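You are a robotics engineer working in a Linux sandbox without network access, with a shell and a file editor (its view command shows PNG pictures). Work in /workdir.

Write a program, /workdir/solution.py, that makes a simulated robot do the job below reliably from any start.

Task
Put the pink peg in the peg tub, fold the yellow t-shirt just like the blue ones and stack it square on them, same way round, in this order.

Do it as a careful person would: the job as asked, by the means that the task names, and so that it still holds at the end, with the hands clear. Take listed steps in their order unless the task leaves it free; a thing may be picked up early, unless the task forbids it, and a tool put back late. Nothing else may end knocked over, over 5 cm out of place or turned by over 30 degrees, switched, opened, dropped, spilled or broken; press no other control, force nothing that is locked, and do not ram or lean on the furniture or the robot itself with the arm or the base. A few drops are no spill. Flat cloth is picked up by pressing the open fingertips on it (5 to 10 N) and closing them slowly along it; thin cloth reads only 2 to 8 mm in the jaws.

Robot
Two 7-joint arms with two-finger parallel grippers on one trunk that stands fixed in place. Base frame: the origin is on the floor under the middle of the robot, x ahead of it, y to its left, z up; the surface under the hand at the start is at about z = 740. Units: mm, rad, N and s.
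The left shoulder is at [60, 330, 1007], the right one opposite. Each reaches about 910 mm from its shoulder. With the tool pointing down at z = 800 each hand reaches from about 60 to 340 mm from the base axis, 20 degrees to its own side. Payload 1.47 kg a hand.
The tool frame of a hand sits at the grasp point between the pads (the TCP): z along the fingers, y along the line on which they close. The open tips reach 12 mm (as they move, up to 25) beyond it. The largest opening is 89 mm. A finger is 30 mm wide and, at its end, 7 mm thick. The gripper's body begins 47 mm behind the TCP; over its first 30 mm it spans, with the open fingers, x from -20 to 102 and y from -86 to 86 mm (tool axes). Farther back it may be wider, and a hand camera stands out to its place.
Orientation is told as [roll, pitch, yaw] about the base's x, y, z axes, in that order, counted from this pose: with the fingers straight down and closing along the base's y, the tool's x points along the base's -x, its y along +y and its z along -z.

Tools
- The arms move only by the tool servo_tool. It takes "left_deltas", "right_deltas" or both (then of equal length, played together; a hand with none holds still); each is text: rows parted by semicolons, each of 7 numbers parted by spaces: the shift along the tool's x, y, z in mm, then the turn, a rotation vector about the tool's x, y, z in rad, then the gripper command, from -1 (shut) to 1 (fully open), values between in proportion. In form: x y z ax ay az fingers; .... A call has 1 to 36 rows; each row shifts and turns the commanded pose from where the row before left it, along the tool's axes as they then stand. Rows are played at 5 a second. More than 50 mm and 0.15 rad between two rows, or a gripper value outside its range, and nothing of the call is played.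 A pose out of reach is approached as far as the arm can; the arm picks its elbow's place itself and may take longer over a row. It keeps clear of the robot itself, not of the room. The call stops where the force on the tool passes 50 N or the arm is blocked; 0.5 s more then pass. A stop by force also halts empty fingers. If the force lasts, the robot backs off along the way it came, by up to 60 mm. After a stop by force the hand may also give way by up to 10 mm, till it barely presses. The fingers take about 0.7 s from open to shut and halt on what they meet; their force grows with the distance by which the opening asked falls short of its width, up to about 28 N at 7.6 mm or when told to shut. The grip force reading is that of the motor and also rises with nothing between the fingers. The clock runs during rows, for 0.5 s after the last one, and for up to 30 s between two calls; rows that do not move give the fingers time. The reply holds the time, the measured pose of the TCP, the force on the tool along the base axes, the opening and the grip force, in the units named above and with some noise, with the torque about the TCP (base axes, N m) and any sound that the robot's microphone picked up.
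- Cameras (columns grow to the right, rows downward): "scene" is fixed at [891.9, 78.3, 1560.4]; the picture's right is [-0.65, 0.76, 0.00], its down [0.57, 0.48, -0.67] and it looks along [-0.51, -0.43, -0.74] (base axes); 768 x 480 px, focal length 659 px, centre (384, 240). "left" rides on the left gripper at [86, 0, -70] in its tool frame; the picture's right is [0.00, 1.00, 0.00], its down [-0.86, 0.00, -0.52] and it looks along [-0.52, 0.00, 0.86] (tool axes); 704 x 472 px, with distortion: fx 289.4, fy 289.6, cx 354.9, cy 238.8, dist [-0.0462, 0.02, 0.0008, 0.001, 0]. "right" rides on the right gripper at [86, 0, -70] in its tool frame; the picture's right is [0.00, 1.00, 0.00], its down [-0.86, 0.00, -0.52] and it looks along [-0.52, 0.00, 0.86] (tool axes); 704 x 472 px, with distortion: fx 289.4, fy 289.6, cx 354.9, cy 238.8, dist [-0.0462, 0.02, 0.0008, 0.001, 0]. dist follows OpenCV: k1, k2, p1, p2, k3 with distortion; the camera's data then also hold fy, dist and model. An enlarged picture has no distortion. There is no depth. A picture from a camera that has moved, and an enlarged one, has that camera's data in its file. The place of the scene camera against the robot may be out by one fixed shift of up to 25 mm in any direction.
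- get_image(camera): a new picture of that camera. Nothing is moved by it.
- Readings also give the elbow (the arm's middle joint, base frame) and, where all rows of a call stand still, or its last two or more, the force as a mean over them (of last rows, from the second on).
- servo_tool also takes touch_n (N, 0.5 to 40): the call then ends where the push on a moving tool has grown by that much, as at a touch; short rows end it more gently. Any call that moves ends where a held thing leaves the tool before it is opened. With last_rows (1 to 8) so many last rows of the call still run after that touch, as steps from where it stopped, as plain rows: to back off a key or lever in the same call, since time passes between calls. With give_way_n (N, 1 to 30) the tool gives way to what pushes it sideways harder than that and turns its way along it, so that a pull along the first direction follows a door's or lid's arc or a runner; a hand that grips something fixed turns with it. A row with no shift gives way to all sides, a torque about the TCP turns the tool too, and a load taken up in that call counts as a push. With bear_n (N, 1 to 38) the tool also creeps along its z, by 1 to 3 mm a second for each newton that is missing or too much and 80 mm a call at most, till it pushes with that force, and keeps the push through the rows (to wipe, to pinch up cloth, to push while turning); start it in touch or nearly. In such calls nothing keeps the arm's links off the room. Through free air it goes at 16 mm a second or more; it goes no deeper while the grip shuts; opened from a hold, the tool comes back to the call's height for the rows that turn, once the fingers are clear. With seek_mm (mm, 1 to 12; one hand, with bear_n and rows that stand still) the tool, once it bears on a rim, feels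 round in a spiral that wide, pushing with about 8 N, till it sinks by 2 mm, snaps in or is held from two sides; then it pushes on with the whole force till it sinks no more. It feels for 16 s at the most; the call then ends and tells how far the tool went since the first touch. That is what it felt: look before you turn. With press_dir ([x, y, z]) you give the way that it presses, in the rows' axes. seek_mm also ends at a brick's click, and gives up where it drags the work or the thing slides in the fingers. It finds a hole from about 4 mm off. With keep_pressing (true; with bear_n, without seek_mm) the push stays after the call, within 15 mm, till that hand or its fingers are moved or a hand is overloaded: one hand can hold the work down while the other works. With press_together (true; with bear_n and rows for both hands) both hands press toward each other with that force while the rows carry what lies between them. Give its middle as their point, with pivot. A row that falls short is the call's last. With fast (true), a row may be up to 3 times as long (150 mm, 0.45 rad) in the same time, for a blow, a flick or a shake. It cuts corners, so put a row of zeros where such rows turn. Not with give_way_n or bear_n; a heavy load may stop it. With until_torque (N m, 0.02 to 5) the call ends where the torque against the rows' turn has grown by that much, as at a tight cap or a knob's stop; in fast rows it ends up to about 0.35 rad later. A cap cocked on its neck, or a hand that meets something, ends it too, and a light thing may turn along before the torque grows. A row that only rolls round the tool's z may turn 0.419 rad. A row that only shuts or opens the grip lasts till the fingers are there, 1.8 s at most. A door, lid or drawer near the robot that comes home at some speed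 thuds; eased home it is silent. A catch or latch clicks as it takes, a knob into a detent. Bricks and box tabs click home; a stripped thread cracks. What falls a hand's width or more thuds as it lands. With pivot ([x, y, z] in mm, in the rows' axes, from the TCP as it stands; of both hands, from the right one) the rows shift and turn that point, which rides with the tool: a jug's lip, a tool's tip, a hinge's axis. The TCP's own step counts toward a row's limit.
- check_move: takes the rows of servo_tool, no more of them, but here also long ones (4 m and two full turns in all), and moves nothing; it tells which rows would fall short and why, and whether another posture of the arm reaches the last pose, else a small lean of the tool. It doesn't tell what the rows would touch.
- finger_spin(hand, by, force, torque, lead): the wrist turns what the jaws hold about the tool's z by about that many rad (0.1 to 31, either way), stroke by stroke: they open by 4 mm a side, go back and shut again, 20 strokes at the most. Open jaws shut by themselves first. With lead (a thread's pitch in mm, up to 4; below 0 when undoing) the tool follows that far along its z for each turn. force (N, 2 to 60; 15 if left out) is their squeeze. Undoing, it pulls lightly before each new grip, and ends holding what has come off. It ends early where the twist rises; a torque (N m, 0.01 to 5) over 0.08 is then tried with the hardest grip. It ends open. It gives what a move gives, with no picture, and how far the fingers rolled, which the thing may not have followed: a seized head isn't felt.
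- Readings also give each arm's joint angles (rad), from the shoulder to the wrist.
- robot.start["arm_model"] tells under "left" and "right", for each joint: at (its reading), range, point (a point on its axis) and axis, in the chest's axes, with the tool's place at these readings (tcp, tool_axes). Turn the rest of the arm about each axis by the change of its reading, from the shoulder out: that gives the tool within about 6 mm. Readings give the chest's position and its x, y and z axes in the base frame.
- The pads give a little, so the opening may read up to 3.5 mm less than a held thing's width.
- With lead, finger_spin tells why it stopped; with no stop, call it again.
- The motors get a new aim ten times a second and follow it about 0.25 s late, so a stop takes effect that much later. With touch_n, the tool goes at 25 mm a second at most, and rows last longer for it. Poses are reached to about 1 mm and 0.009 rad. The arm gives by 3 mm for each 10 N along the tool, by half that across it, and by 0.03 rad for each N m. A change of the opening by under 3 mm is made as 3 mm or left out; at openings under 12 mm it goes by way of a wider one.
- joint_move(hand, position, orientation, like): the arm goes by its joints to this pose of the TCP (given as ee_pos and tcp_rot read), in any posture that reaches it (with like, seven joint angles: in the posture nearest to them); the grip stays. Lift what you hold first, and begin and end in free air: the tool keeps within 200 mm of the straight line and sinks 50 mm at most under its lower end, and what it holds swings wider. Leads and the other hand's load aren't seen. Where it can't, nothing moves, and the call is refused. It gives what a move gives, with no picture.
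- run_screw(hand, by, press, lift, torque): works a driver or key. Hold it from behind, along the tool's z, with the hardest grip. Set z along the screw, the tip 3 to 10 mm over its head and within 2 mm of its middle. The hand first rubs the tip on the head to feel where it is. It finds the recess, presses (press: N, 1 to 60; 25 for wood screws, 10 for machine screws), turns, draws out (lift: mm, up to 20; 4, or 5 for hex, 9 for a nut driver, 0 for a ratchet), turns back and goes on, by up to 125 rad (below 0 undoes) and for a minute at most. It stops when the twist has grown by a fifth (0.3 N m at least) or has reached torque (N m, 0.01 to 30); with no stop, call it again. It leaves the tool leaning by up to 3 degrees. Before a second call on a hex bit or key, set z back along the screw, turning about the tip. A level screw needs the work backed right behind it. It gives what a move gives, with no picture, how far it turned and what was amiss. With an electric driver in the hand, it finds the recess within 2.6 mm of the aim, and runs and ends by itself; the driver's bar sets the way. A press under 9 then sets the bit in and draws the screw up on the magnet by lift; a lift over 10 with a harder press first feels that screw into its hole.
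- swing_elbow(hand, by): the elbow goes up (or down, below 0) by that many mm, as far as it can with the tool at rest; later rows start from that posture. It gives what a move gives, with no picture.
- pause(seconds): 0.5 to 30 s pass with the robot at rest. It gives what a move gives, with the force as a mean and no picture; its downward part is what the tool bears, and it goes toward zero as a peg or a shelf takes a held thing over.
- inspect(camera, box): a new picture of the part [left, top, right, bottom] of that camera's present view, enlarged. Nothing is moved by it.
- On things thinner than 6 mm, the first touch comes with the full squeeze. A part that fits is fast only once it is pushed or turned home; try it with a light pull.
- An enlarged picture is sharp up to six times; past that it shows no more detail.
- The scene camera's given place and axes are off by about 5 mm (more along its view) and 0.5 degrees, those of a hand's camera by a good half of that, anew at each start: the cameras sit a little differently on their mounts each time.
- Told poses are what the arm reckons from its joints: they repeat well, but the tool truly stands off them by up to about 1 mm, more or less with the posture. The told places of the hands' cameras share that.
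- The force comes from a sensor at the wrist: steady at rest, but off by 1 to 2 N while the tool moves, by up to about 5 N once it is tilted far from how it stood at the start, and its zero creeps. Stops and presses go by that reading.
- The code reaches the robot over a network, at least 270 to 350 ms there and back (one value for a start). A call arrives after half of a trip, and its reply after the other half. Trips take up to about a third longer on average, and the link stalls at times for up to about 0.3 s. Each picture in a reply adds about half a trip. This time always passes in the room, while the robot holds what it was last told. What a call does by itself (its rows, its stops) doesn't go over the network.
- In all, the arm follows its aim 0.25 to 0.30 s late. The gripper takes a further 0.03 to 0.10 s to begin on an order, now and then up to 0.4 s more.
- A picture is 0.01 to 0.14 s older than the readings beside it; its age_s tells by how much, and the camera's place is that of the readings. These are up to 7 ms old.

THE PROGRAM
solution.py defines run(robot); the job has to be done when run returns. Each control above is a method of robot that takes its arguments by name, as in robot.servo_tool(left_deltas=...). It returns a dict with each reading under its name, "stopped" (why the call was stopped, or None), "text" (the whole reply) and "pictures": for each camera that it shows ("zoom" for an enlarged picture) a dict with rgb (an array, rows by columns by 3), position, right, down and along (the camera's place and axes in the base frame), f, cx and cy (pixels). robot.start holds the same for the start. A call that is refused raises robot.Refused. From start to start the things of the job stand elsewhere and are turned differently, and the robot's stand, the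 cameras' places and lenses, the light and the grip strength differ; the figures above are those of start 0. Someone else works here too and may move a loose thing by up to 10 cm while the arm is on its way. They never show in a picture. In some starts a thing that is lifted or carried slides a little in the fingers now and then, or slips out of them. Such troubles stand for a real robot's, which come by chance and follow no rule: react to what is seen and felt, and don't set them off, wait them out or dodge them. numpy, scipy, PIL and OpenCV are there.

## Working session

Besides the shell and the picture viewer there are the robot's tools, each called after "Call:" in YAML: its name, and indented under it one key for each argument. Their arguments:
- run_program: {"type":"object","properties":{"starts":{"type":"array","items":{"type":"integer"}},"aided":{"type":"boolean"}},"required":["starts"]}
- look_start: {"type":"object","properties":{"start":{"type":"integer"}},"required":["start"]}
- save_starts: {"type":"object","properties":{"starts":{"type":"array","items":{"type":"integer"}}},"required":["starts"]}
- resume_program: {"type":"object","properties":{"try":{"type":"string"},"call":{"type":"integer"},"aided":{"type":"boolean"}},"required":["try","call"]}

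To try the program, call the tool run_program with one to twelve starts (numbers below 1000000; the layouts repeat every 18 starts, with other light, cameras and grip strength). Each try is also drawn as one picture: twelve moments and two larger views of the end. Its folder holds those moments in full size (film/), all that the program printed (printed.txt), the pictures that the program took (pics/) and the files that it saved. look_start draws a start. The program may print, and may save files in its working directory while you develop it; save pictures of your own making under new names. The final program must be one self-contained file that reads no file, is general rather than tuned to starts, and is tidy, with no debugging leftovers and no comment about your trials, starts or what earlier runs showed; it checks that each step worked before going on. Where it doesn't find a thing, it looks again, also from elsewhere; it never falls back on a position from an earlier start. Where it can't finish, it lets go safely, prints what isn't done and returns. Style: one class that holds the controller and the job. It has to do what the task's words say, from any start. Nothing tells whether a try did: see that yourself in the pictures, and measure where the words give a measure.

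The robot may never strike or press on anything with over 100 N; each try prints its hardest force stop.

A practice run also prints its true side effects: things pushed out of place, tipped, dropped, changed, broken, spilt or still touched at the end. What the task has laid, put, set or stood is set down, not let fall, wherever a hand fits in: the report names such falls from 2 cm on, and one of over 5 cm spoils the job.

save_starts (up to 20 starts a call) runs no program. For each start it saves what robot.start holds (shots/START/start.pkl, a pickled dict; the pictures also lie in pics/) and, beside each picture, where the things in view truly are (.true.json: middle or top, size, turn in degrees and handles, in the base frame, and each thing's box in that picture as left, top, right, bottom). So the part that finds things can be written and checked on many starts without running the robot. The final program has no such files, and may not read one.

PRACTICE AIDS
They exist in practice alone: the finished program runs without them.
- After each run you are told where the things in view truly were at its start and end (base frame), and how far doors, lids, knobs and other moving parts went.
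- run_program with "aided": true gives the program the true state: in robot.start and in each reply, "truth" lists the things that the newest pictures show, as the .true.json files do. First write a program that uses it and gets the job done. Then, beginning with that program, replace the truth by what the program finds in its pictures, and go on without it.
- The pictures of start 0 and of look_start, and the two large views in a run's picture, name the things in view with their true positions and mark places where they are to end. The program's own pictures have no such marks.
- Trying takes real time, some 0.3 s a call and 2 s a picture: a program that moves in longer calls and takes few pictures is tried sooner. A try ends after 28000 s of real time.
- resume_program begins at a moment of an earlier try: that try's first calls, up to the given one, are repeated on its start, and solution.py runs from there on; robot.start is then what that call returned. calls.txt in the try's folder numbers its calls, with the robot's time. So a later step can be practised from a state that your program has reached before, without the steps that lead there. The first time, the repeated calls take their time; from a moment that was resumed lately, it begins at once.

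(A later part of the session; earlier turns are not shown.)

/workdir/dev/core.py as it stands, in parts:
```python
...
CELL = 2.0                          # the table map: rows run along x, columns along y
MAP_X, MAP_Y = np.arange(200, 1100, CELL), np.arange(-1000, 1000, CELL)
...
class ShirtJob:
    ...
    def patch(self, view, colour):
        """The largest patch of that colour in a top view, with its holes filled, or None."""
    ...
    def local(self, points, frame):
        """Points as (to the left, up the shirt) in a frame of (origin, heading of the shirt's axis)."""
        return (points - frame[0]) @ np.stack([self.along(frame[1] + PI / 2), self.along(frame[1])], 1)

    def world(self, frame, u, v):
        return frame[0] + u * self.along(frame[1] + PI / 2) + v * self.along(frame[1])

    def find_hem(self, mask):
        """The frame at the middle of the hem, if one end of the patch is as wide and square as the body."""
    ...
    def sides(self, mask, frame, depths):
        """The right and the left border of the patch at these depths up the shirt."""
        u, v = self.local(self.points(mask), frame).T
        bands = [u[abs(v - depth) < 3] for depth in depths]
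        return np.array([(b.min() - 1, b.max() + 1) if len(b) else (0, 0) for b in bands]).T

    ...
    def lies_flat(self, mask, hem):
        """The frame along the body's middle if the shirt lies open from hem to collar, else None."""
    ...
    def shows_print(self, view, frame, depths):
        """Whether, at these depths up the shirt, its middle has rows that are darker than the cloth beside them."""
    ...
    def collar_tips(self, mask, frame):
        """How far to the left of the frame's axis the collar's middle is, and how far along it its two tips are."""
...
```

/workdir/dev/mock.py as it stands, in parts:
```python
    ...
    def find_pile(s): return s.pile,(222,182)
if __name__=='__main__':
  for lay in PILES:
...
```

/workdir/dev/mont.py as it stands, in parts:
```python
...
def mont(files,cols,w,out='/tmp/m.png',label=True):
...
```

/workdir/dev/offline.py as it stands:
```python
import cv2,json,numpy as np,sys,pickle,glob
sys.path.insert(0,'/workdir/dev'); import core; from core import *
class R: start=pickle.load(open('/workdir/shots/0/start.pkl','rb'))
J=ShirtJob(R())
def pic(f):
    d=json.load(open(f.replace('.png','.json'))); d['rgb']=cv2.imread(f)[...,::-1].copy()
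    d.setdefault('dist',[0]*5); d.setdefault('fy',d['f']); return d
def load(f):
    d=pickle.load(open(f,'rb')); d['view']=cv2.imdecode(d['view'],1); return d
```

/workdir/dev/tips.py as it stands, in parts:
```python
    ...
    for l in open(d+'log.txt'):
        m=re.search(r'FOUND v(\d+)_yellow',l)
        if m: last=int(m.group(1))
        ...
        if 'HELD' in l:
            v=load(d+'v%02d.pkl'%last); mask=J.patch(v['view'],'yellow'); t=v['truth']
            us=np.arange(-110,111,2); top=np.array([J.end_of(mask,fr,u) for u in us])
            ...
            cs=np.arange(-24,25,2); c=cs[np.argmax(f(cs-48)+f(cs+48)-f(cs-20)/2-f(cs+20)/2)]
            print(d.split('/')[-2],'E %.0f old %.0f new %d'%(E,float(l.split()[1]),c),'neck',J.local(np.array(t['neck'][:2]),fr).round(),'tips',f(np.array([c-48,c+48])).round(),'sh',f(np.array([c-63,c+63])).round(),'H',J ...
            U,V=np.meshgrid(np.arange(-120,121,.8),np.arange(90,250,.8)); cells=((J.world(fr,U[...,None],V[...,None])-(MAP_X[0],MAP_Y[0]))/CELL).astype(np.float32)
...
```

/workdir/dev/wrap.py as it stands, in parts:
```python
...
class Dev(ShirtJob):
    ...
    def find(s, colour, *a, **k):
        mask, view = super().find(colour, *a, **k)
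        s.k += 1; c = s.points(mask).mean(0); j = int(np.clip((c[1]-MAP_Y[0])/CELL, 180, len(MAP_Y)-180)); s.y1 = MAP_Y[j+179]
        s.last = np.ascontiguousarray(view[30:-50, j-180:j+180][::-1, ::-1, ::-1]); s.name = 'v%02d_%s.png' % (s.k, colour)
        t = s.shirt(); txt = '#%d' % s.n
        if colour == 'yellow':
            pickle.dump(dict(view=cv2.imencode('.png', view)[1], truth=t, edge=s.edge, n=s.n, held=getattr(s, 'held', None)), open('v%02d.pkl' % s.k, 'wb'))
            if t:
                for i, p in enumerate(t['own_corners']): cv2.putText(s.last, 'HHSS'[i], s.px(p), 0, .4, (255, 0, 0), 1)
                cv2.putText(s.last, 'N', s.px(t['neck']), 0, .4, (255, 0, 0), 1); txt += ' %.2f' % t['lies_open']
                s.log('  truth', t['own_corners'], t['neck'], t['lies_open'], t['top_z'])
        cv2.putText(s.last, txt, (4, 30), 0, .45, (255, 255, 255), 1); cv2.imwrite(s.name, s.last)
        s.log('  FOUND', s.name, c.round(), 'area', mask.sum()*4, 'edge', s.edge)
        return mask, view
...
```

View /tmp/m1.png

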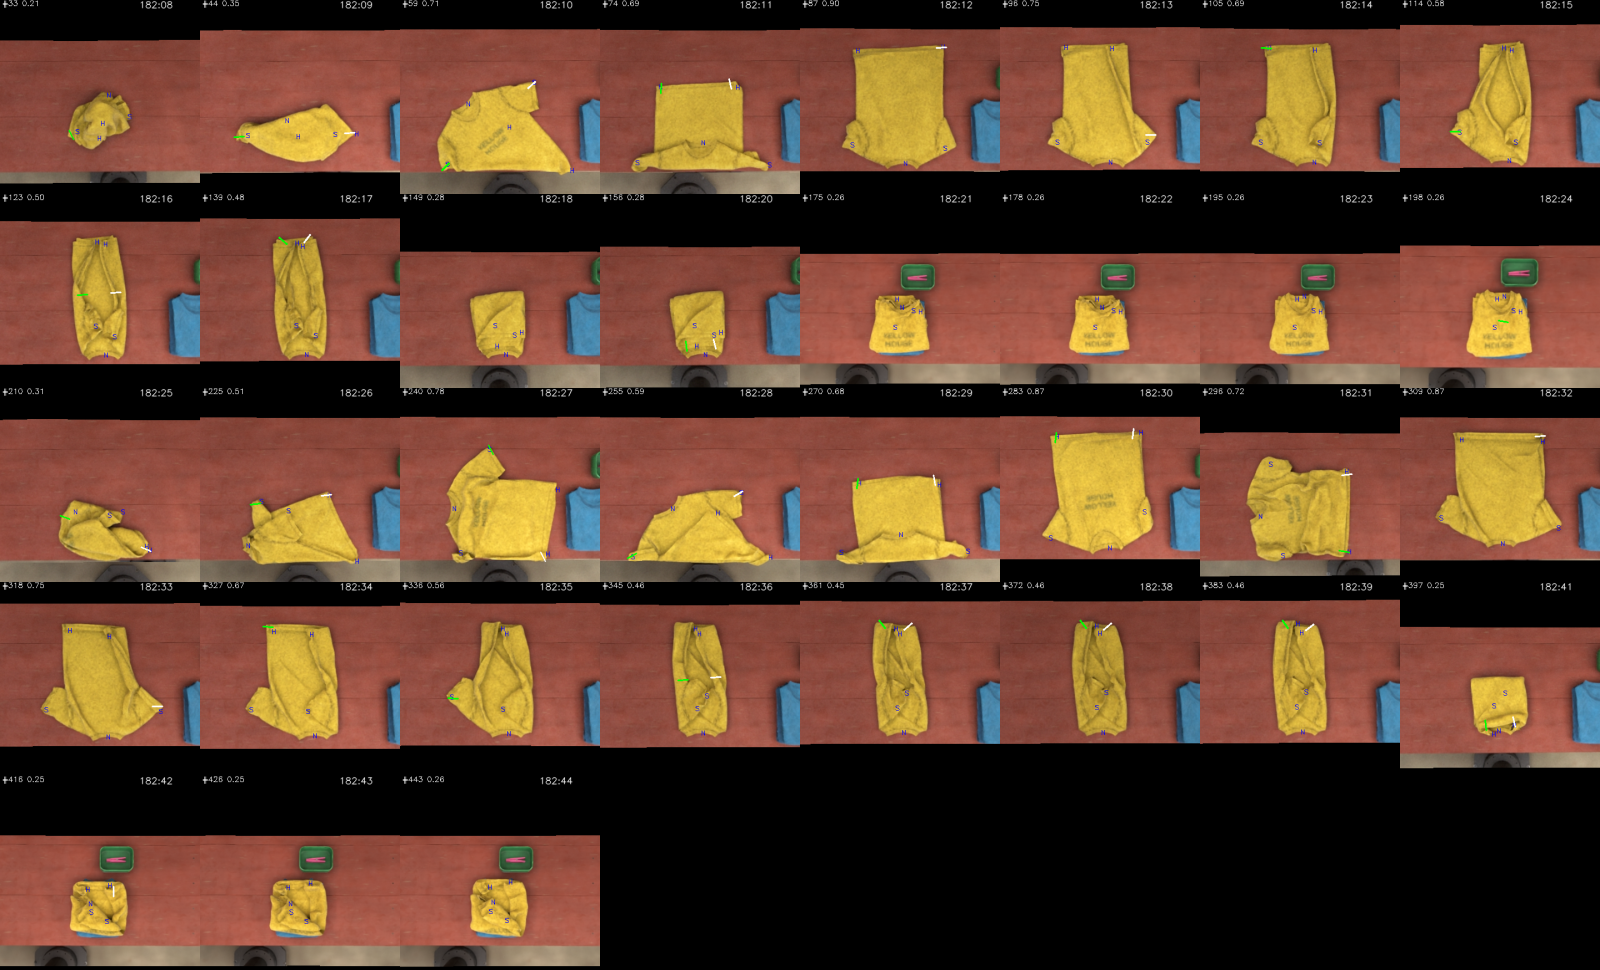

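View /tmp/m.png

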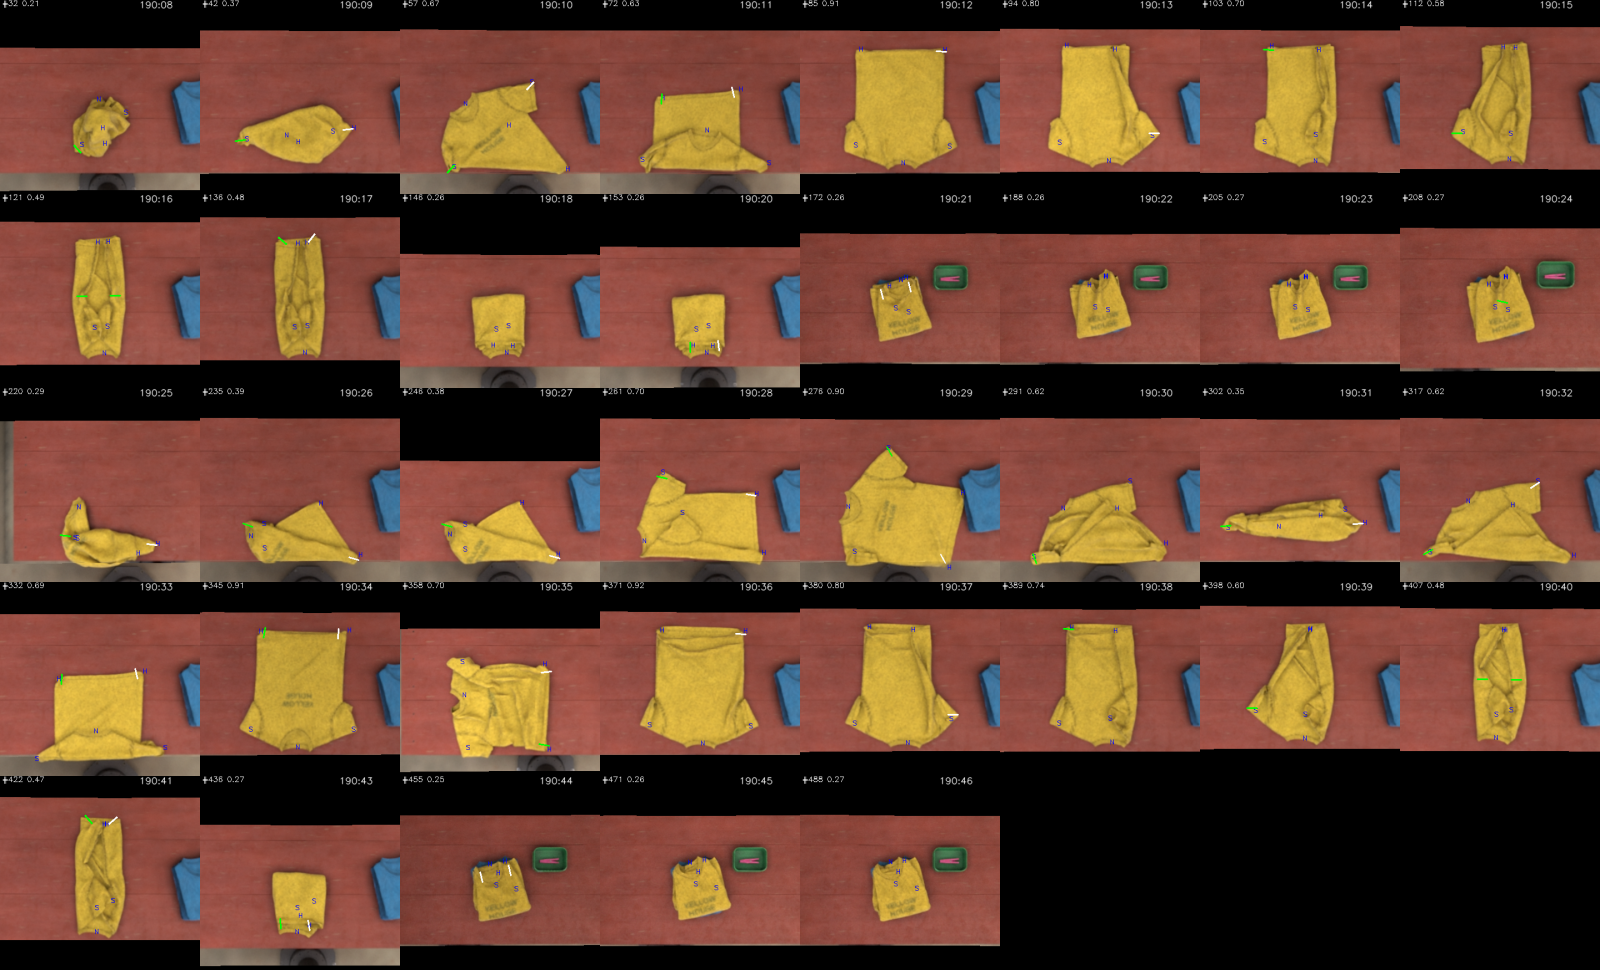

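```bash
cd /workdir && cat > dev/off.py <<'EOF'
import sys,re,glob; sys.path.insert(0,'/workdir/dev')
from offline import *
J.log=lambda *a:None
# lateral offsets of creases against the true neck, stage by stage (first attempts)
for d in sorted(glob.glob('/workdir/runs/02[89]_start*/')):
    L=open(d+'log.txt').read().split('\n'); last=None; stage=0; out=[]
    for l in L:
        m=re.search(r'FOUND v(\d+)_yellow',l)
        if m:
            last=int(m.group(1))
            if stage==1: views.append(last)
        if l.startswith('FLAT') and stage==0:
            n=list(map(float,re.findall(r'-?\d+\.\d*(?:e-?\d+)?',l.replace('float64','')))); frame=(np.array(n[:2]),n[2]); stage=1; views=[last]
        if l.strip().startswith('HEM') and stage==1: stage=2
        if 'HELD' in l and stage==2: held=l.split()[1]; stage=3; break
    if stage<3: continue
    print(d.split('start')[1],'HELD',held)
    for k in views:
        v=load(d+'v%02d.pkl'%k); mask=J.patch(v['view'],'yellow'); t=v['truth']
        nu,nv=J.local(np.array(t['neck'][:2]),frame)
        s=J.sides(mask,frame,np.array([30,120,200,280,330,380]))
        mid,tips=J.collar_tips(mask,frame)
        print('   ',k,'neck %4.0f %4.0f seen %3d'%(nu,nv,mid),'R',s[0].round().astype(int),'L',s[1].round().astype(int),'mid-neck',(s.mean(0)-nu).round().astype(int))
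EOF
python3 dev/off.py
```

```text
145/ HELD -16
    12 neck   -3  425 seen   4 R [-161 -159 -159 -211 -238 -185] L [159 159 159 211 244 179] mid-neck [2 3 3 3 6 0]
    13 neck    2  420 seen   8 R [-147 -149 -151 -211 -240 -167] L [ 89  89 105 221 182 131] mid-neck [-31 -32 -25   3 -31 -20]
    14 neck    6  419 seen  12 R [-147 -147 -151 -211 -238 -163] L [ 91  93  97 101  96  89] mid-neck [-34 -33 -33 -61 -77 -43]
    15 neck    5  415 seen   6 R [ -73  -79 -113 -221 -176 -121] L [83 87 93 99 94 89] mid-neck [  0  -1 -15 -66 -46 -21]
    16 neck    5  414 seen   6 R [-73 -81 -83 -77 -74 -73] L [ 83  89  99 105 104  91] mid-neck [ 0 -1  3  9 10  4]
    17 neck    4  413 seen   6 R [-73 -79 -73 -75 -74 -73] L [ 81  91  99 105 104  91] mid-neck [ 0  2  9 11 11  5]
147/ HELD -4
    12 neck    7  426 seen  16 R [-165 -159 -160 -211 -235 -195] L [162 159 158 173 201 173] mid-neck [ -8  -7  -8 -26 -24 -18]
    13 neck   11  421 seen  18 R [-147 -147 -152 -213 -239 -171] L [102  99 114 175 191 141] mid-neck [-33 -35 -29 -29 -35 -26]
    14 neck   11  420 seen  16 R [-145 -147 -150 -213 -239 -169] L [102 103 104 103  99  91] mid-neck [-32 -33 -33 -65 -81 -50]
    15 neck    8  416 seen  12 R [ -61  -67 -110 -217 -171 -107] L [ 92  97 100 101  97  89] mid-neck [  7   7 -13 -66 -45 -17]
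    16 neck    1  414 seen   6 R [-63 -71 -78 -71 -73 -73] L [ 92  97 100 101  93  81] mid-neck [13 12 10 14  9  3]
148/ HELD 8
    12 neck   11  416 seen   8 R [-158 -160 -159 -187 -194 -173] L [161 158 160 191 224 163] mid-neck [-10 -12 -11  -9   3 -17]
    13 neck   12  410 seen  10 R [-146 -146 -149 -185 -192 -135] L [ 85  86 102 199 170 121] mid-neck [-43 -42 -36  -5 -23 -20]
    14 neck   16  408 seen  14 R [-144 -146 -149 -185 -190 -123] L [87 94 98 95 88 79] mid-neck [-45 -42 -42 -61 -67 -39]
    15 neck   13  400 seen  10 R [ -82  -84 -120 -175 -166  -91] L [77 86 92 91 86 79] mid-neck [-16 -12 -28 -55 -53 -19]
    16 neck   15  399 seen  12 R [-82 -86 -81 -79 -74 -67] L [77 88 96 95 88 79] mid-neck [-18 -14  -8  -7  -8  -9]
149/ HELD -8
    12 neck    3  417 seen   8 R [-161 -158 -159 -190 -200 -156] L [158 159 158 196 218 161] mid-neck [-5 -3 -3  0  6  0]
    13 neck   11  409 seen  12 R [-154 -153 -155 -186 -198 -143] L [ 80  85 107 200 170 124] mid-neck [-48 -45 -36  -4 -25 -21]
    14 neck   16  408 seen  16 R [-153 -150 -151 -184 -194 -135] L [82 92 99 98 92 86] mid-neck [-52 -45 -43 -59 -67 -41]
    15 neck    1  394 seen   0 R [ -72 -100 -137 -193 -161  -86] L [82 93 99 92 82 73] mid-neck [  5  -4 -20 -51 -40  -7]
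    16 neck  -14  392 seen -18 R [-74 -84 -83 -80 -80 -81] L [82 93 95 84 69 57] mid-neck [18 19 20 16  9  2]
    17 neck  -13  391 seen -16 R [-74 -84 -84 -80 -79 -81] L [82 90 86 82 70 57] mid-neck [17 16 14 14  9  1]
151/ HELD -2
    12 neck    5  416 seen  10 R [-163 -156 -157 -209 -209 -173] L [158 158 156 177 201 161] mid-neck [ -8  -4  -6 -21  -9 -11]
    13 neck   15  406 seen  18 R [-151 -150 -151 -209 -204 -152] L [ 80  85 110 187 170 118] mid-neck [-51 -48 -36 -26 -32 -32]
    14 neck   20  404 seen  22 R [-151 -148 -147 -207 -199 -144] L [80 87 90 86 86 85] mid-neck [-56 -51 -49 -80 -77 -50]
    15 neck    5  392 seen   4 R [ -89  -93 -171 -197 -167  -90] L [70 83 88 84 78 73] mid-neck [-15 -10 -47 -61 -49 -14]
    16 neck    3  391 seen   4 R [-91 -90 -85 -78 -74 -68] L [70 83 88 84 76 70] mid-neck [-14  -6  -2   0  -2  -2]
154/ HELD 6
    12 neck    9  423 seen  10 R [-159 -158 -159 -210 -246 -176] L [161 158 159 182 206 170] mid-neck [ -8  -8  -8 -22 -28 -12]
    13 neck   12  414 seen  12 R [-147 -148 -151 -216 -236 -148] L [ 95  94 107 178 176 126] mid-neck [-39 -39 -34 -31 -42 -23]
    14 neck   18  413 seen  18 R [-147 -146 -147 -212 -234 -140] L [ 95 100 103 100  94  86] mid-neck [-44 -41 -40 -74 -88 -45]
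    15 neck   17  408 seen  14 R [ -69  -74 -105 -212 -158  -98] L [87 94 99 98 92 86] mid-neck [ -8  -7 -20 -74 -50 -23]
    16 neck   14  406 seen  14 R [-71 -78 -85 -78 -76 -72] L [87 94 99 96 90 82] mid-neck [-6 -6 -7 -5 -7 -9]
    17 neck   14  405 seen  14 R [-71 -78 -85 -78 -76 -72] L [85 92 95 96 90 82] mid-neck [-7 -7 -9 -5 -7 -9]
155/ HELD 10
    12 neck   13  416 seen  14 R [-158 -158 -160 -204 -194 -175] L [159 159 162 197 235 164] mid-neck [-13 -13 -12 -17   7 -19]
    13 neck   16  412 seen  16 R [-140 -145 -150 -200 -188 -153] L [101 101 109 211 180 135] mid-neck [-35 -38 -36 -10 -19 -25]
    14 neck   12  412 seen  12 R [-139 -145 -151 -200 -186 -151] L [101 104 104 102  93  84] mid-neck [-32 -33 -36 -61 -59 -46]
    15 neck    6  404 seen   6 R [ -64  -78 -116 -177 -169 -108] L [ 94 101 103 100  90  78] mid-neck [  9   6 -13 -44 -46 -21]
    16 neck    7  403 seen   6 R [-65 -82 -89 -83 -84 -83] L [ 94 101 103 100  90  79] mid-neck [ 8  3  0  2 -3 -9]
    17 neck    8  401 seen  10 R [-65 -80 -82 -84 -84 -82] L [95 99 99 98 89 79] mid-neck [  7   1   0  -1  -6 -10]
159/ HELD -18
    14 neck   -5  408 seen -10 R [-160 -158 -159 -189 -218 -134] L [151 159 157 182 176 115] mid-neck [  1   6   4   2 -16  -4]
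    15 neck   -4  405 seen -10 R [-152 -152 -154 -191 -214 -124] L [ 79  92 104 166 164 107] mid-neck [-32 -26 -21  -8 -21  -5]
    16 neck   -3  405 seen  -8 R [-151 -152 -154 -191 -214 -122] L [81 93 89 82 80 76] mid-neck [-32 -26 -29 -51 -64 -20]
    17 neck  -10  393 seen -16 R [ -81 -100 -134 -209 -151  -87] L [73 86 83 78 76 70] mid-neck [  6   2 -16 -56 -28   1]
    18 neck  -10  392 seen -14 R [-81 -87 -94 -94 -88 -79] L [73 87 84 76 73 68] mid-neck [ 6 10  5  1  2  4]
    19 neck   -9  392 seen -14 R [-81 -87 -94 -94 -88 -77] L [73 82 77 76 74 68] mid-neck [5 6 1 0 2 5]
    20 neck  -12  390 seen -18 R [-27 -67 -88 -94 -88 -81] L [102 100  86  79  73  66] mid-neck [49 29 11  5  5  5]
160/ HELD -18
    12 neck    1  420 seen  14 R [-153 -158 -157 -200 -205 -165] L [152 158 157 177 204 156] mid-neck [ -1  -1  -1 -12  -1  -5]
    13 neck    5  420 seen  10 R [-141 -148 -151 -200 -201 -159] L [ 98  97 113 177 184 141] mid-neck [-26 -30 -23 -16 -13 -14]
    14 neck    5  419 seen  12 R [-141 -147 -149 -202 -203 -152] L [ 98 103 109 104  98  89] mid-neck [-26 -27 -25 -54 -58 -37]
    15 neck   -2  413 seen  -2 R [ -72  -81 -120 -195 -169 -104] L [ 92 101 108 104  97  85] mid-neck [ 12  12  -4 -44 -34  -7]
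    16 neck    2  413 seen   6 R [-74 -66 -73 -75 -76 -66] L [ 92 101 111 110 103  91] mid-neck [ 7 15 17 15 12 10]
    17 neck    6  411 seen  12 R [-72 -70 -75 -75 -74 -63] L [ 92  98 107 110 103  91] mid-neck [ 4  8 10 11  9  8]
162/ HELD 20
    12 neck   19  412 seen  16 R [-161 -155 -157 -168 -180 -176] L [158 156 157 180 207 149] mid-neck [-20 -18 -19 -13  -5 -32]
    13 neck   23  404 seen  20 R [-143 -145 -147 -166 -180 -146] L [ 96  92 115 182 176 123] mid-neck [-46 -49 -39 -14 -24 -34]
    14 neck   17  404 seen  10 R [-143 -145 -149 -168 -180 -140] L [98 98 99 92 84 72] mid-neck [-39 -40 -42 -54 -64 -50]
    15 neck   11  398 seen   4 R [ -76  -81 -121 -172 -166  -84] L [82 90 93 88 81 69] mid-neck [ -9  -7 -25 -53 -54 -19]
    16 neck   15  396 seen  10 R [-76 -83 -85 -90 -84 -78] L [84 92 97 94 86 74] mid-neck [-12 -11  -9 -13 -14 -17]
    17 neck   15  396 seen  12 R [-76 -83 -85 -90 -84 -78] L [82 92 95 92 86 75] mid-neck [-13 -11 -10 -14 -14 -17]
180/ HELD 4
    12 neck   -6 -353 seen -24 R [0 0 0 0 0 0] L [0 0 0 0 0 0] mid-neck [6 6 6 6 6 6]
    13 neck   -1 -359 seen -24 R [0 0 0 0 0 0] L [0 0 0 0 0 0] mid-neck [1 1 1 1 1 1]
    14 neck    3 -360 seen -24 R [0 0 0 0 0 0] L [0 0 0 0 0 0] mid-neck [-3 -3 -3 -3 -3 -3]
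    15 neck   -1 -366 seen -24 R [0 0 0 0 0 0] L [0 0 0 0 0 0] mid-neck [1 1 1 1 1 1]
    16 neck   -4 -366 seen -24 R [0 0 0 0 0 0] L [0 0 0 0 0 0] mid-neck [4 4 4 4 4 4]
    17 neck   -4 -367 seen -24 R [0 0 0 0 0 0] L [0 0 0 0 0 0] mid-neck [4 4 4 4 4 4]
182/ HELD -4
    12 neck   12  427 seen   8 R [-167 -158 -158 -191 -197 -165] L [161 158 158 177 197 169] mid-neck [-15 -12 -12 -18 -12 -10]
    13 neck   13  422 seen  12 R [-155 -148 -150 -189 -201 -147] L [ 87  92 100 155 181 139] mid-neck [-47 -41 -38 -29 -23 -17]
    14 neck   14  422 seen  14 R [-153 -146 -150 -189 -199 -145] L [ 89  98 102  97  93  87] mid-neck [-46 -38 -38 -59 -67 -43]
    15 neck   11  417 seen   8 R [ -87  -88 -122 -177 -165 -101] L [ 81  94 100  97  93  87] mid-neck [-14  -8 -22 -50 -47 -18]
    16 neck   23  418 seen  24 R [-89 -88 -88 -83 -77 -65] L [ 79  96 104 105 105  99] mid-neck [-28 -19 -15 -11  -9  -6]
    17 neck   23  416 seen  22 R [-89 -84 -82 -83 -77 -65] L [ 77  92  98 103 103  99] mid-neck [-29 -19 -15 -12 -10  -6]
184/ HELD -2
    12 neck    7  410 seen  12 R [-155 -156 -156 -171 -184 -171] L [157 154 156 169 190 159] mid-neck [ -6  -7  -7  -7  -3 -13]
    13 neck   10  404 seen  18 R [-145 -146 -148 -169 -188 -151] L [101  96 112 169 182 125] mid-neck [-33 -35 -29 -10 -13 -23]
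    14 neck   16  403 seen  24 R [-145 -144 -146 -167 -182 -145] L [ 99 100 102 103 102  95] mid-neck [-40 -38 -39 -48 -56 -41]
    15 neck    9  396 seen  10 R [ -65  -84 -118 -167 -162  -85] L [ 85  92  98 101  96  89] mid-neck [  0  -5 -20 -42 -42  -7]
    16 neck   11  394 seen  14 R [-67 -74 -78 -67 -62 -57] L [ 85  94 100 101  98  89] mid-neck [-3 -1  0  6  7  5]
185/ HELD 12
    12 neck   15  409 seen  12 R [-159 -158 -158 -201 -208 -162] L [159 158 160 180 199 151] mid-neck [-15 -15 -14 -26 -19 -20]
    13 neck   17  405 seen  18 R [-144 -150 -155 -199 -203 -152] L [ 88  89 105 168 174 123] mid-neck [-45 -48 -42 -33 -31 -32]
    14 neck   19  404 seen  16 R [-144 -148 -154 -199 -201 -144] L [88 93 96 94 89 80] mid-neck [-47 -46 -48 -72 -75 -51]
    15 neck   17  401 seen  12 R [ -79  -85 -122 -204 -170 -103] L [82 91 93 92 88 79] mid-neck [-15 -14 -31 -73 -58 -29]
    16 neck   18  398 seen  14 R [-78 -86 -87 -88 -90 -87] L [82 91 95 95 90 80] mid-neck [-16 -15 -14 -14 -18 -21]
    17 neck   19  397 seen  16 R [-78 -87 -87 -88 -90 -85] L [82 91 88 94 90 81] mid-neck [-17 -16 -18 -16 -19 -21]
186/ HELD 24
    12 neck   16  416 seen  16 R [-153 -155 -156 -194 -199 -159] L [153 154 157 185 213 147] mid-neck [-15 -16 -15 -20  -9 -22]
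    13 neck   20  410 seen  20 R [-143 -145 -149 -193 -184 -144] L [ 83  84 108 185 173 121] mid-neck [-50 -50 -40 -24 -26 -31]
    14 neck   20  409 seen  18 R [-142 -145 -148 -193 -182 -135] L [84 87 90 92 84 76] mid-neck [-48 -48 -49 -70 -69 -49]
    15 neck   17  403 seen  12 R [ -82  -88 -118 -198 -167  -95] L [69 81 87 88 81 74] mid-neck [-24 -21 -33 -73 -60 -28]
    16 neck   18  403 seen  12 R [-82 -84 -93 -93 -94 -88] L [69 81 86 88 80 74] mid-neck [-25 -20 -22 -21 -26 -26]
187/ HELD 16
    12 neck   10  412 seen   8 R [-159 -159 -160 -194 -200 -145] L [158 158 161 184 216 142] mid-neck [-10 -10 -10 -15  -2 -12]
    13 neck   15  406 seen  16 R [-151 -153 -154 -200 -180 -127] L [ 86  88 108 193 165 114] mid-neck [-48 -48 -38 -18 -22 -22]
    14 neck   18  403 seen  18 R [-152 -153 -154 -200 -178 -123] L [88 94 90 85 83 80] mid-neck [-50 -48 -50 -76 -65 -39]
    15 neck   17  401 seen  16 R [ -82  -86 -116 -196 -154  -94] L [86 90 88 84 81 79] mid-neck [-15 -15 -30 -73 -53 -24]
    16 neck   19  399 seen  18 R [-82 -88 -90 -83 -86 -76] L [86 92 92 89 87 83] mid-neck [-18 -18 -18 -17 -19 -16]
    17 neck   22  397 seen  18 R [-84 -88 -84 -83 -85 -74] L [82 92 92 91 89 86] mid-neck [-23 -20 -18 -18 -20 -16]
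188/ HELD 2
    12 neck    7  408 seen   6 R [-162 -159 -158 -179 -195 -159] L [159 159 158 200 212 139] mid-neck [ -9  -7  -7   4   2 -17]
    13 neck   15  405 seen  10 R [-150 -149 -154 -179 -195 -141] L [ 86  95 116 196 174 123] mid-neck [-47 -42 -33  -6 -25 -23]
    14 neck   18  404 seen  16 R [-148 -147 -151 -177 -194 -137] L [ 86  93 100 101  95  89] mid-neck [-49 -46 -44 -56 -68 -42]
    15 neck   14  398 seen   8 R [ -92  -93 -117 -176 -173 -100] L [80 91 98 97 90 83] mid-neck [-20 -15 -23 -53 -55 -22]
    16 neck   16  397 seen  10 R [-90 -95 -96 -90 -84 -74] L [80 91 98 99 92 85] mid-neck [-20 -18 -14 -11 -12 -10]
    17 neck   17  395 seen  14 R [-93 -97 -91 -90 -86 -74] L [78 85 92 95 91 85] mid-neck [-25 -24 -17 -15 -15 -12]
189/ HELD -6
    14 neck   12  414 seen  12 R [-159 -159 -159 -190 -196 -161] L [157 160 160 206 217 157] mid-neck [-13 -11 -11  -4  -1 -14]
    15 neck   11  411 seen  12 R [-141 -147 -152 -193 -190 -152] L [ 95  94 110 202 180 133] mid-neck [-34 -38 -33  -7 -16 -21]
    16 neck   13  410 seen  12 R [-141 -145 -151 -193 -190 -146] L [ 95  98 104 100  94  85] mid-neck [-36 -37 -37 -60 -61 -44]
    17 neck    9  406 seen   6 R [ -57  -74 -116 -179 -160 -111] L [ 95 100 100 100  92  83] mid-neck [ 10   4 -17 -49 -43 -23]
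    18 neck    5  405 seen   4 R [-59 -75 -83 -71 -74 -71] L [ 95 100 100  98  90  79] mid-neck [13  7  4  9  3 -1]
    19 neck    5  405 seen   6 R [-61 -71 -73 -71 -72 -69] L [95 98 96 98 88 79] mid-neck [12  8  7  9  3  0]
190/ HELD 14
    12 neck    6  416 seen   8 R [-163 -158 -159 -194 -198 -173] L [159 160 159 186 204 155] mid-neck [ -8  -5  -6 -10  -3 -15]
    13 neck   15  409 seen  16 R [-151 -150 -151 -188 -196 -153] L [ 93  92 125 192 180 123] mid-neck [-44 -44 -28 -13 -23 -30]
    14 neck   20  409 seen  24 R [-151 -148 -149 -188 -192 -147] L [ 95 100 103  96  92  87] mid-neck [-48 -44 -43 -66 -70 -50]
    15 neck   15  403 seen  16 R [ -79  -80 -115 -178 -168  -95] L [89 98 99 94 88 83] mid-neck [-10  -6 -23 -57 -55 -21]
    16 neck   21  402 seen  22 R [-79 -82 -89 -80 -72 -61] L [ 89  98 103  98  92  87] mid-neck [-16 -13 -14 -12 -11  -8]
    17 neck   23  401 seen  22 R [-81 -82 -75 -76 -70 -59] L [ 87  98  99 100  94  89] mid-neck [-20 -15 -11 -11 -11  -8]
193/ HELD 20
    12 neck   10  420 seen   8 R [-162 -161 -160 -174 -194 -191] L [160 159 160 176 200 155] mid-neck [-10 -10 -10  -8  -7 -27]
    13 neck   13  412 seen   6 R [-146 -149 -150 -174 -194 -159] L [ 92  91 106 174 170 119] mid-neck [-40 -42 -36 -13 -26 -33]
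    14 neck   16  411 seen  14 R [-146 -147 -150 -174 -192 -151] L [ 92  97 102  96  90  81] mid-neck [-43 -41 -41 -55 -68 -51]
    15 neck   15  409 seen   8 R [ -86  -91  -96 -158 -174 -115] L [ 88  95 100  96  90  81] mid-neck [-14 -13 -14 -46 -58 -32]
    16 neck    9  406 seen   2 R [ -88  -95 -104 -106 -100  -91] L [88 93 98 94 88 77] mid-neck [ -9 -10 -13 -15 -15 -16]
    17 neck    7  405 seen   0 R [ -88  -93  -94 -104 -100  -93] L [86 89 88 86 84 75] mid-neck [ -8  -9 -10 -16 -15 -16]
195/ HELD -6
    19 neck    9  420 seen  -8 R [-163 -153 -143 -172 -185 -128] L [158 154 144 132 158 133] mid-neck [-11  -8  -8 -29 -22  -7]
    20 neck   10  418 seen  -8 R [-149 -142 -135 -172 -184 -120] L [ 85  89 107 138 166 106] mid-neck [-42 -37 -24 -28 -19 -17]
    21 neck   11  418 seen  -6 R [-149 -142 -135 -172 -184 -120] L [85 87 97 92 88 83] mid-neck [-43 -39 -30 -51 -59 -30]
    22 neck    9  415 seen  -8 R [ -95 -105 -121 -173 -175 -114] L [84 88 95 91 87 80] mid-neck [-14 -17 -22 -50 -53 -26]
    23 neck   11  414 seen   8 R [-94 -85 -75 -63 -57 -49] L [83 87 99 97 92 84] mid-neck [-16 -10   1   6   7   7]
    24 neck  -14  386 seen -20 R [  1 -18 -38 -55 -61 -65] L [184 156 135 109  90  65] mid-neck [107  84  63  41  29  14]
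196/ HELD 6
    14 neck   11  418 seen  10 R [-161 -161 -161 -190 -198 -168] L [163 160 162 186 214 155] mid-neck [-10 -11 -11 -13  -3 -17]
    15 neck   13  416 seen  12 R [-149 -152 -155 -195 -196 -153] L [ 92  95 112 186 178 126] mid-neck [-41 -42 -34 -17 -22 -27]
    16 neck   14  413 seen  12 R [-149 -150 -154 -195 -194 -147] L [ 94  99 103  95  88  78] mid-neck [-42 -40 -40 -64 -67 -49]
    17 neck   13  408 seen  10 R [ -80  -85 -118 -179 -170 -107] L [87 96 98 91 85 78] mid-neck [ -9  -7 -23 -57 -55 -27]
    18 neck   13  405 seen   8 R [-80 -88 -88 -80 -78 -79] L [ 87  96 100  97  90  81] mid-neck [ -9  -9  -7  -4  -7 -11]
    19 neck   14  404 seen  14 R [-83 -90 -86 -82 -79 -78] L [83 88 89 90 87 81] mid-neck [-14 -15 -13 -10 -11 -13]
198/ HELD 10
    12 neck    9  418 seen  18 R [-160 -158 -158 -198 -195 -164] L [160 158 160 204 221 162] mid-neck [-10  -9  -8  -6   4 -10]
    13 neck   16  411 seen  18 R [-144 -146 -150 -196 -185 -140] L [ 90  90 116 214 179 126] mid-neck [-44 -44 -33  -7 -19 -23]
    14 neck   19  411 seen  22 R [-144 -144 -146 -194 -181 -132] L [ 92 100 104 100  93  88] mid-neck [-45 -41 -40 -66 -63 -41]
    15 neck   14  403 seen  14 R [ -70  -88 -158 -176 -161  -92] L [ 84  96 100  96  91  84] mid-neck [ -7 -10 -43 -54 -49 -18]
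    16 neck    5  400 seen   6 R [-70 -74 -80 -82 -79 -74] L [84 94 98 92 83 74] mid-neck [ 2  5  4  0 -3 -4]
    17 neck    5  400 seen   6 R [-70 -72 -80 -82 -79 -74] L [82 92 94 90 83 74] mid-neck [ 1  5  2 -1 -3 -4]
```

```bash
cd /workdir && python3 - <<'EOF'
import sys,cv2; sys.path.insert(0,'dev'); from mont import mont
fs=[]
for st,ks in ((182,(30,31,32)),(190,(34,35,36)),(195,(18,19,33,34)),(182,(11,12))):
    for k in ks:
        im=cv2.imread(f'runs/029_start{st}/v{k}_yellow.png')[60:360,30:330]; im=cv2.resize(im,None,fx=2,fy=2,interpolation=cv2.INTER_CUBIC); cv2.putText(im,f'{st}:{k}',(4,22),0,.8,(255,255,255),2); fs.append(im)
mont(fs,4,400)
EOF
grep -E 'PINCH|FOUND' runs/029_start182/log.txt | grep -A1 -E 'v3[012]_|v11_' | cut -c1-200; grep -A14 'v31_' runs/029_start182/log.txt | cut -c1-220
```

```text
  FOUND v11_yellow.png [491.  52.] area 106740 edge 340.0
  PINCH {'left': [639.22, 187.62, 743.0, 1.48, -0.0, 0.0], 'right': [655.02, -60.55, 743.0, 4.93, 0.0, 0.0]}
--
  FOUND v30_yellow.png [588.  11.] area 135848 edge 340.0
  PINCH {'left': [779.11, 167.87, 743.0, 1.46, 0.15, -0.02], 'right': [792.18, -110.13, 744.99, 4.6, 0.17, 0.18]}
  FOUND v31_yellow.png [516. 204.] area 113488 edge 338.0
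  PINCH {'left': [367.88, 41.06, 743.0, 2.95, 0.0, -0.0], 'right': [644.12, 30.9, 743.0, 3.25, 0.0, 0.0]}
  FOUND v32_yellow.png [595.  41.] area 134756 edge 338.0
  PINCH {'right': [783.62, -106.18, 744.99, 3.18, 0.2, 0.01]}
  FOUND v31_yellow.png [516. 204.] area 113488 edge 338.0
  PINCH {'left': [367.88, 41.06, 743.0, 2.95, 0.0, -0.0], 'right': [644.12, 30.9, 743.0, 3.25, 0.0, 0.0]}
#297 joint 3658/771 [511 463 990] f[-0.1 -0.8  0.1] w88.7 j[ 0.  -0.  -0.3 -0.3] [ 510 -462  990] f[0.8 0.5 0.2] w36.0 j[-0.  -0.  -0.2 -0.3] 
#298 servo 3663/776 [367  41 773] f[-0.3 -0.7  0.2] w35.6 j[0.4 0.2 0.3 0.6] [644  30 773] f[ 0.8  0.  -0.2] w36.0 j[0.5 1.  0.1 0.5] 
#299 servo 3671/778 [369  40 744] f[-0.3 -0.5  2. ] w35.6 j[0.5 0.2 0.3 0.7] [644  31 744] f[0.7 0.1 1. ] w36.0 j[0.5 1.  0.1 0.5] ['stopped in row 7 (left hand): touch']
#300 servo 3680/780 [370  40 744] f[0.7 0.3 6.9] w4.0 j[0.5 0.2 0.3 0.7] [645  34 743] f[0.1 0.7 6.1] w2.3 j[0.5 1.  0.1 0.5] 
#301 servo 3686/781 [369  40 801] f[-0.1 -0.9  0.7] w3.6 j[0.4 0.1 0.3 0.6] [644  31 797] f[ 0.2 -0.1 -0.4] w2.3 j[0.5 0.9 0.1 0.5] 
#302 servo 3709/786 [ 468  131 1200] f[-0.3 -0.7 -0.2] w3.6 j[ 0.4  0.1  0.1 -1.3] [ 468 -131 1198] f[ 0.7  0.4 -0.6] w2.3 j[ 0.5  0.1 -0.1  1.9] 
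#303 servo 3720/788 [ 468  160 1200] f[-0.1 -2.5  0.1] w3.6 j[ 0.4  0.   0.  -1.3] [ 468 -141 1199] f[ 0.5  2.4 -0.2] w2.3 j[ 0.5  0.1 -0.1  1.9] ['stopped in row 8 (right hand): touch']
#304 servo 3762/796 [770 175 752] f[-0.4 -2.   1. ] w3.6 j[ 0.2  1.1 -0.  -1.5] [ 770 -122  751] f[0.  0.8 1.6] w2.3 j[ 0.3  1.1 -0.1  1.7] 
#305 servo 3774/799 [756 178 920] f[-0.3 -0.7  0.1] w35.6 j[ 0.2  0.8  0.  -1.5] [ 750 -127  918] f[ 0.8 -0.2  0.8] w35.6 j[ 0.3  0.8 -0.1  1.7] 
#306 joint 3778/803 [756 178 920] f[-0.1 -0.7  0.1] w35.6 j[ 0.2  0.8  0.  -1.5] [ 511 -462  990] f[0.6 0.4 0.2] w35.6 j[-0.2 -0.  -0.1 -0.3] 
#307 joint 3781/808 [ 514    0 1205] f[-0.1 -0.6 -0.2] w35.6 j[ 0.8  0.2 -0.1  0.7] [ 511 -462  990] f[0.8 0.3 0.1] w35.6 j[-0.2 -0.  -0.1 -0.3] 
#308 servo 3783/809 [ 514    0 1205] f[ 0.  -0.6  0.1] w88.4 j[ 0.8  0.2 -0.1  0.7] [ 511 -462  990] f[0.8 0.3 0. ] w35.6 j[-0.2 -0.  -0.1 -0.3] 
  truth [[764.0, 185.0, 752.0], [757.0, -107.0, 759.0], [446.0, -164.0, 747.0], [482.0, 257.0, 752.0]] [389.0, 38.0, 742.0] 0.87 769.0
```

View /tmp/m.png

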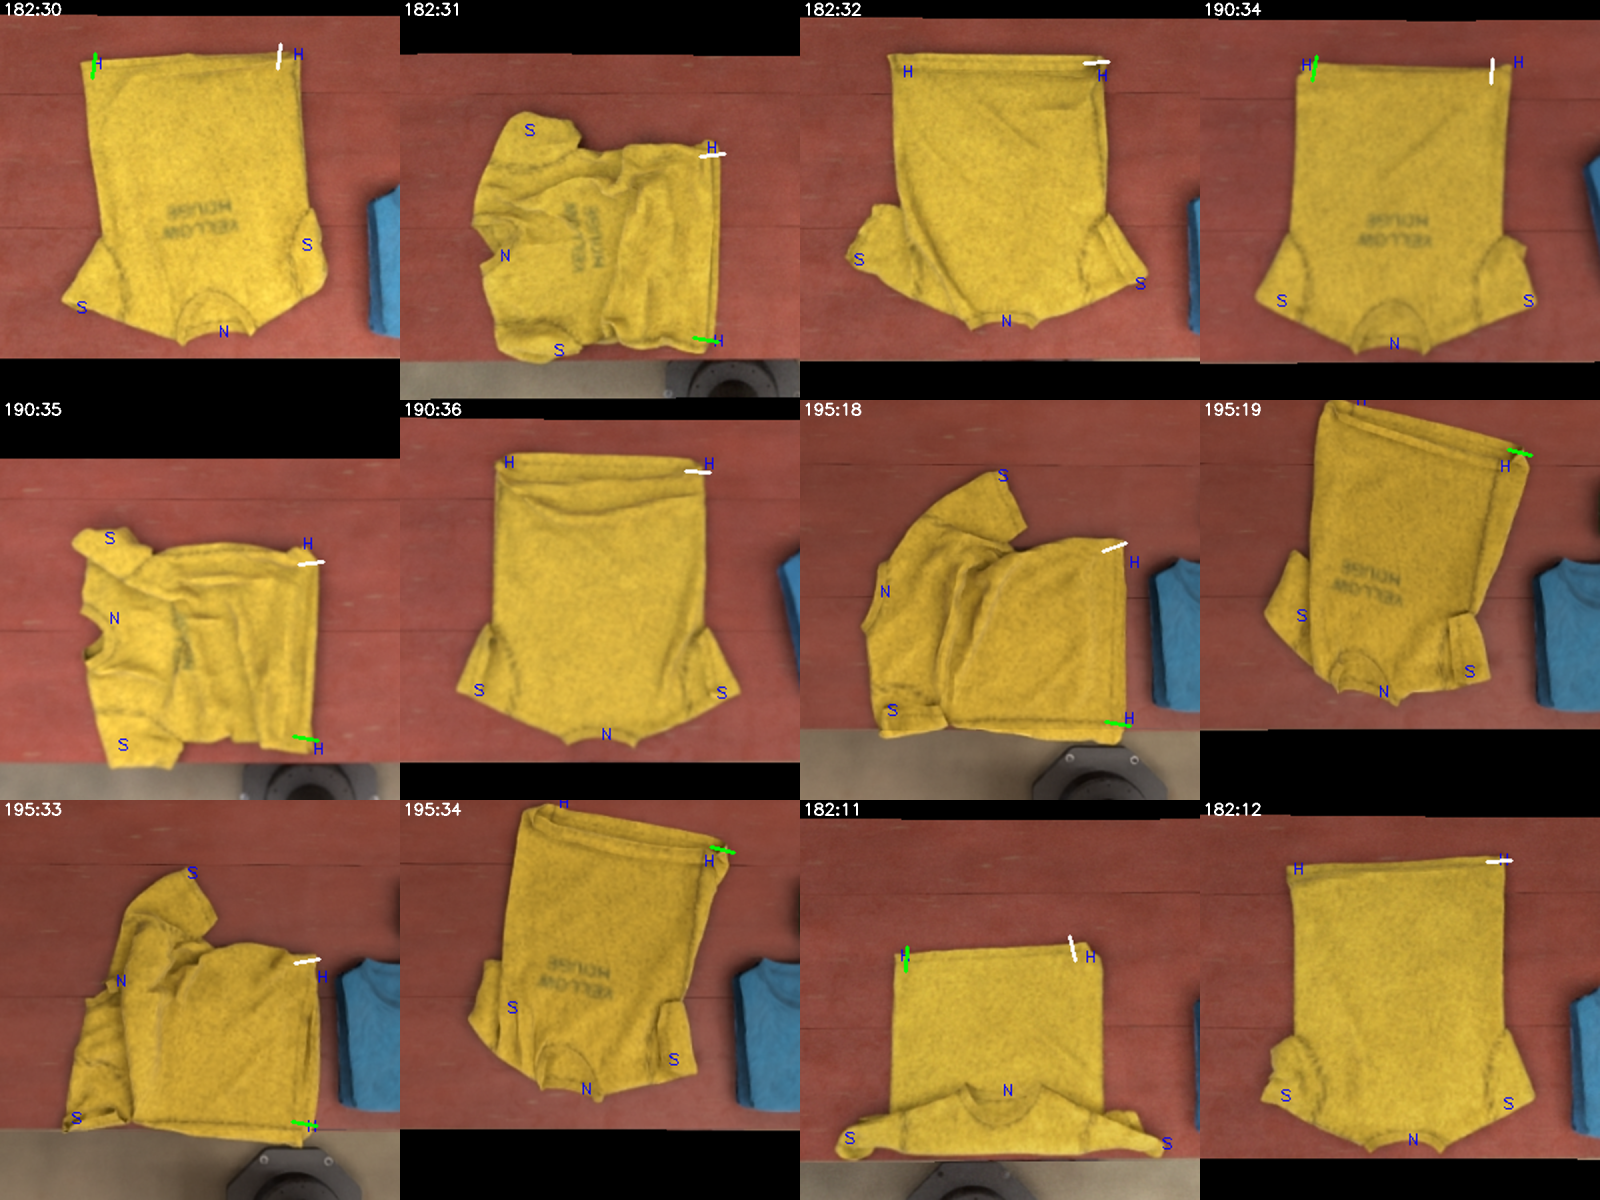

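```bash
cd /workdir && cat > dev/prt.py <<'EOF'
import sys,re,glob,os; sys.path.insert(0,'/workdir/dev')
from offline import *
from multiprocessing import Pool
def rect(view,frame,us,vs):
    u,v=np.meshgrid(us,vs); c=(J.world(frame,u[...,None],v[...,None])-(MAP_X[0],MAP_Y[0]))/CELL
    return cv2.remap(view,c[...,1].astype(np.float32),c[...,0].astype(np.float32),cv2.INTER_LINEAR)
def one(f):
    v=load(f); t=v['truth']
    if not t or t['lies_open']<0.7: return
    mask=J.patch(v['view'],'yellow')
    if mask is None: return
    hem=J.find_hem(mask); frame=hem and J.lies_flat(mask,hem)
    if not frame: return
    c=np.array(t['own_corners'])[:,:2]; side=np.sign(J.local(c[0],frame)[0]-J.local(c[1],frame)[0])
    return f,side,rect(v['view'],frame,np.arange(-130,131,2),np.arange(120,381,2)),J.shows_print(v['view'],frame,(180,320))
def pile(d):
    out=[]; last=None
    for l in open(d+'log.txt'):
        m=re.search(r'FOUND v(\d+)_yellow',l)
        if m: last=int(m.group(1))
        if l.startswith('PILE'):
            n=list(map(float,re.findall(r'-?\d+\.\d*',l))); fr=(np.array(n[:2]),n[2])
        if l.startswith('RESULT'):
            try: f=d+'v%02d.pkl'%last; out.append((f,rect(load(f)['view'],fr,np.arange(-130,131,2),np.arange(-30,261,2))))
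            except Exception as e: pass
    return out
if __name__=='__main__':
    with Pool(8) as p:
        r=[x for x in p.map(one,sorted(glob.glob('/workdir/runs/02*_start*/v*.pkl'))) if x]
        q=sum(p.map(pile,sorted(glob.glob('/workdir/runs/02[5-9]_start*/'))),[])
    pickle.dump((r,q),open('/tmp/prt.pkl','wb')); print(len(r),len(q),[(s,sum(1 for x in r if x[1]==s),sum(1 for x in r if x[1]==s and x[3])) for s in (1,-1)])
EOF
time python3 dev/prt.py
```

```text
102 110 [(1, 12, 10), (-1, 90, 0)]
real	0m18.633s
user	0m34.234s
sys	0m1.254s
```

```bash
cd /workdir && cat > dev/prt2.py <<'EOF'
import pickle,cv2,numpy as np,sys
sys.path.insert(0,'/workdir/dev'); from mont import mont
r,q=pickle.load(open('/tmp/prt.pkl','rb'))
def ink(im):
    im=cv2.GaussianBlur(im.astype(np.float32),(0,0),1)
    R,G,B=im[...,0],im[...,1],im[...,2]
    return {'sat':1-B/R,'rg':G/R}
def score(im,key,rows,cols):
    m=ink(im)[key][rows[0]:rows[1],cols[0]:cols[1]]
    m=(np.median(m)-m) if key=='sat' else (m-np.median(m))
    b=cv2.blur(m,(40,18))[9:-9,20:-20]
    return b.max(),m
for key in ('sat','rg'):
    a=sorted(round(float(score(x[2],key,(30,105),(10,121))[0]),3) for x in r if x[1]==1)
    b=sorted(round(float(score(x[2],key,(30,105),(10,121))[0]),3) for x in r if x[1]==-1)
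    print(key,'front',a,'back',b[-8:])
    print('pile',sorted((round(float(score(x[1],key,(22,90),(32,99))[0]),3),x[0][15:17]+x[0][23:26]) for x in q)[:30])
fs=[]
for x in [x for x in r if x[1]==1]+[x for x in r if x[1]==-1][-4:]:
    k=ink(x[2]); fs+=[x[2][...,::-1].copy()]+[cv2.cvtColor(np.clip(128+g*(k[n]-np.median(k[n])),0,255).astype(np.uint8),cv2.COLOR_GRAY2BGR) for n,g in (('sat',-1000),('rg',1000))]
mont(fs,12,131)
EOF
python3 dev/prt2.py
```

```text
sat front [0.024, 0.031, 0.034, 0.035, 0.035, 0.038, 0.038, 0.038, 0.039, 0.04, 0.041, 0.054] back [0.036, 0.038, 0.038, 0.04, 0.042, 0.045, 0.047, 0.083]
pile [(0.01, '26123'), (0.01, '29195'), (0.011, '29195'), (0.014, '26137'), (0.02, '29195'), (0.022, '2572/'), (0.028, '28155'), (0.028, '28155'), (0.029, '29198'), (0.032, '2585/'), (0.032, '28162'), (0.035, '29185'), (0.035, '29193'), (0.035, '29198'), (0.036, '28162'), (0.036, '29187'), (0.037, '28149'), (0.037, '29185'), (0.037, '29185'), (0.037, '29186'), (0.037, '29189'), (0.038, '27136'), (0.038, '28155'), (0.038, '29196'), (0.039, '29193'), (0.04, '2575/'), (0.04, '27143'), (0.04, '28148'), (0.04, '29186'), (0.04, '29186')]
rg front [0.016, 0.016, 0.022, 0.022, 0.022, 0.022, 0.023, 0.023, 0.024, 0.029, 0.034, 0.035] back [0.025, 0.025, 0.028, 0.03, 0.031, 0.034, 0.04, 0.056]
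pile [(0.002, '28155'), (0.004, '28155'), (0.006, '29195'), (0.007, '29195'), (0.008, '2585/'), (0.009, '28155'), (0.01, '26123'), (0.01, '29195'), (0.013, '2572/'), (0.014, '28149'), (0.015, '26137'), (0.015, '28162'), (0.015, '29187'), (0.016, '28147'), (0.017, '2693/'), (0.017, '28180'), (0.017, '29186'), (0.017, '29193'), (0.018, '2587/'), (0.018, '28149'), (0.018, '28162'), (0.018, '29193'), (0.019, '2691/'), (0.019, '2761/'), (0.019, '29185'), (0.019, '29185'), (0.019, '29186'), (0.019, '29187'), (0.019, '29196'), (0.019, '29198')]
```

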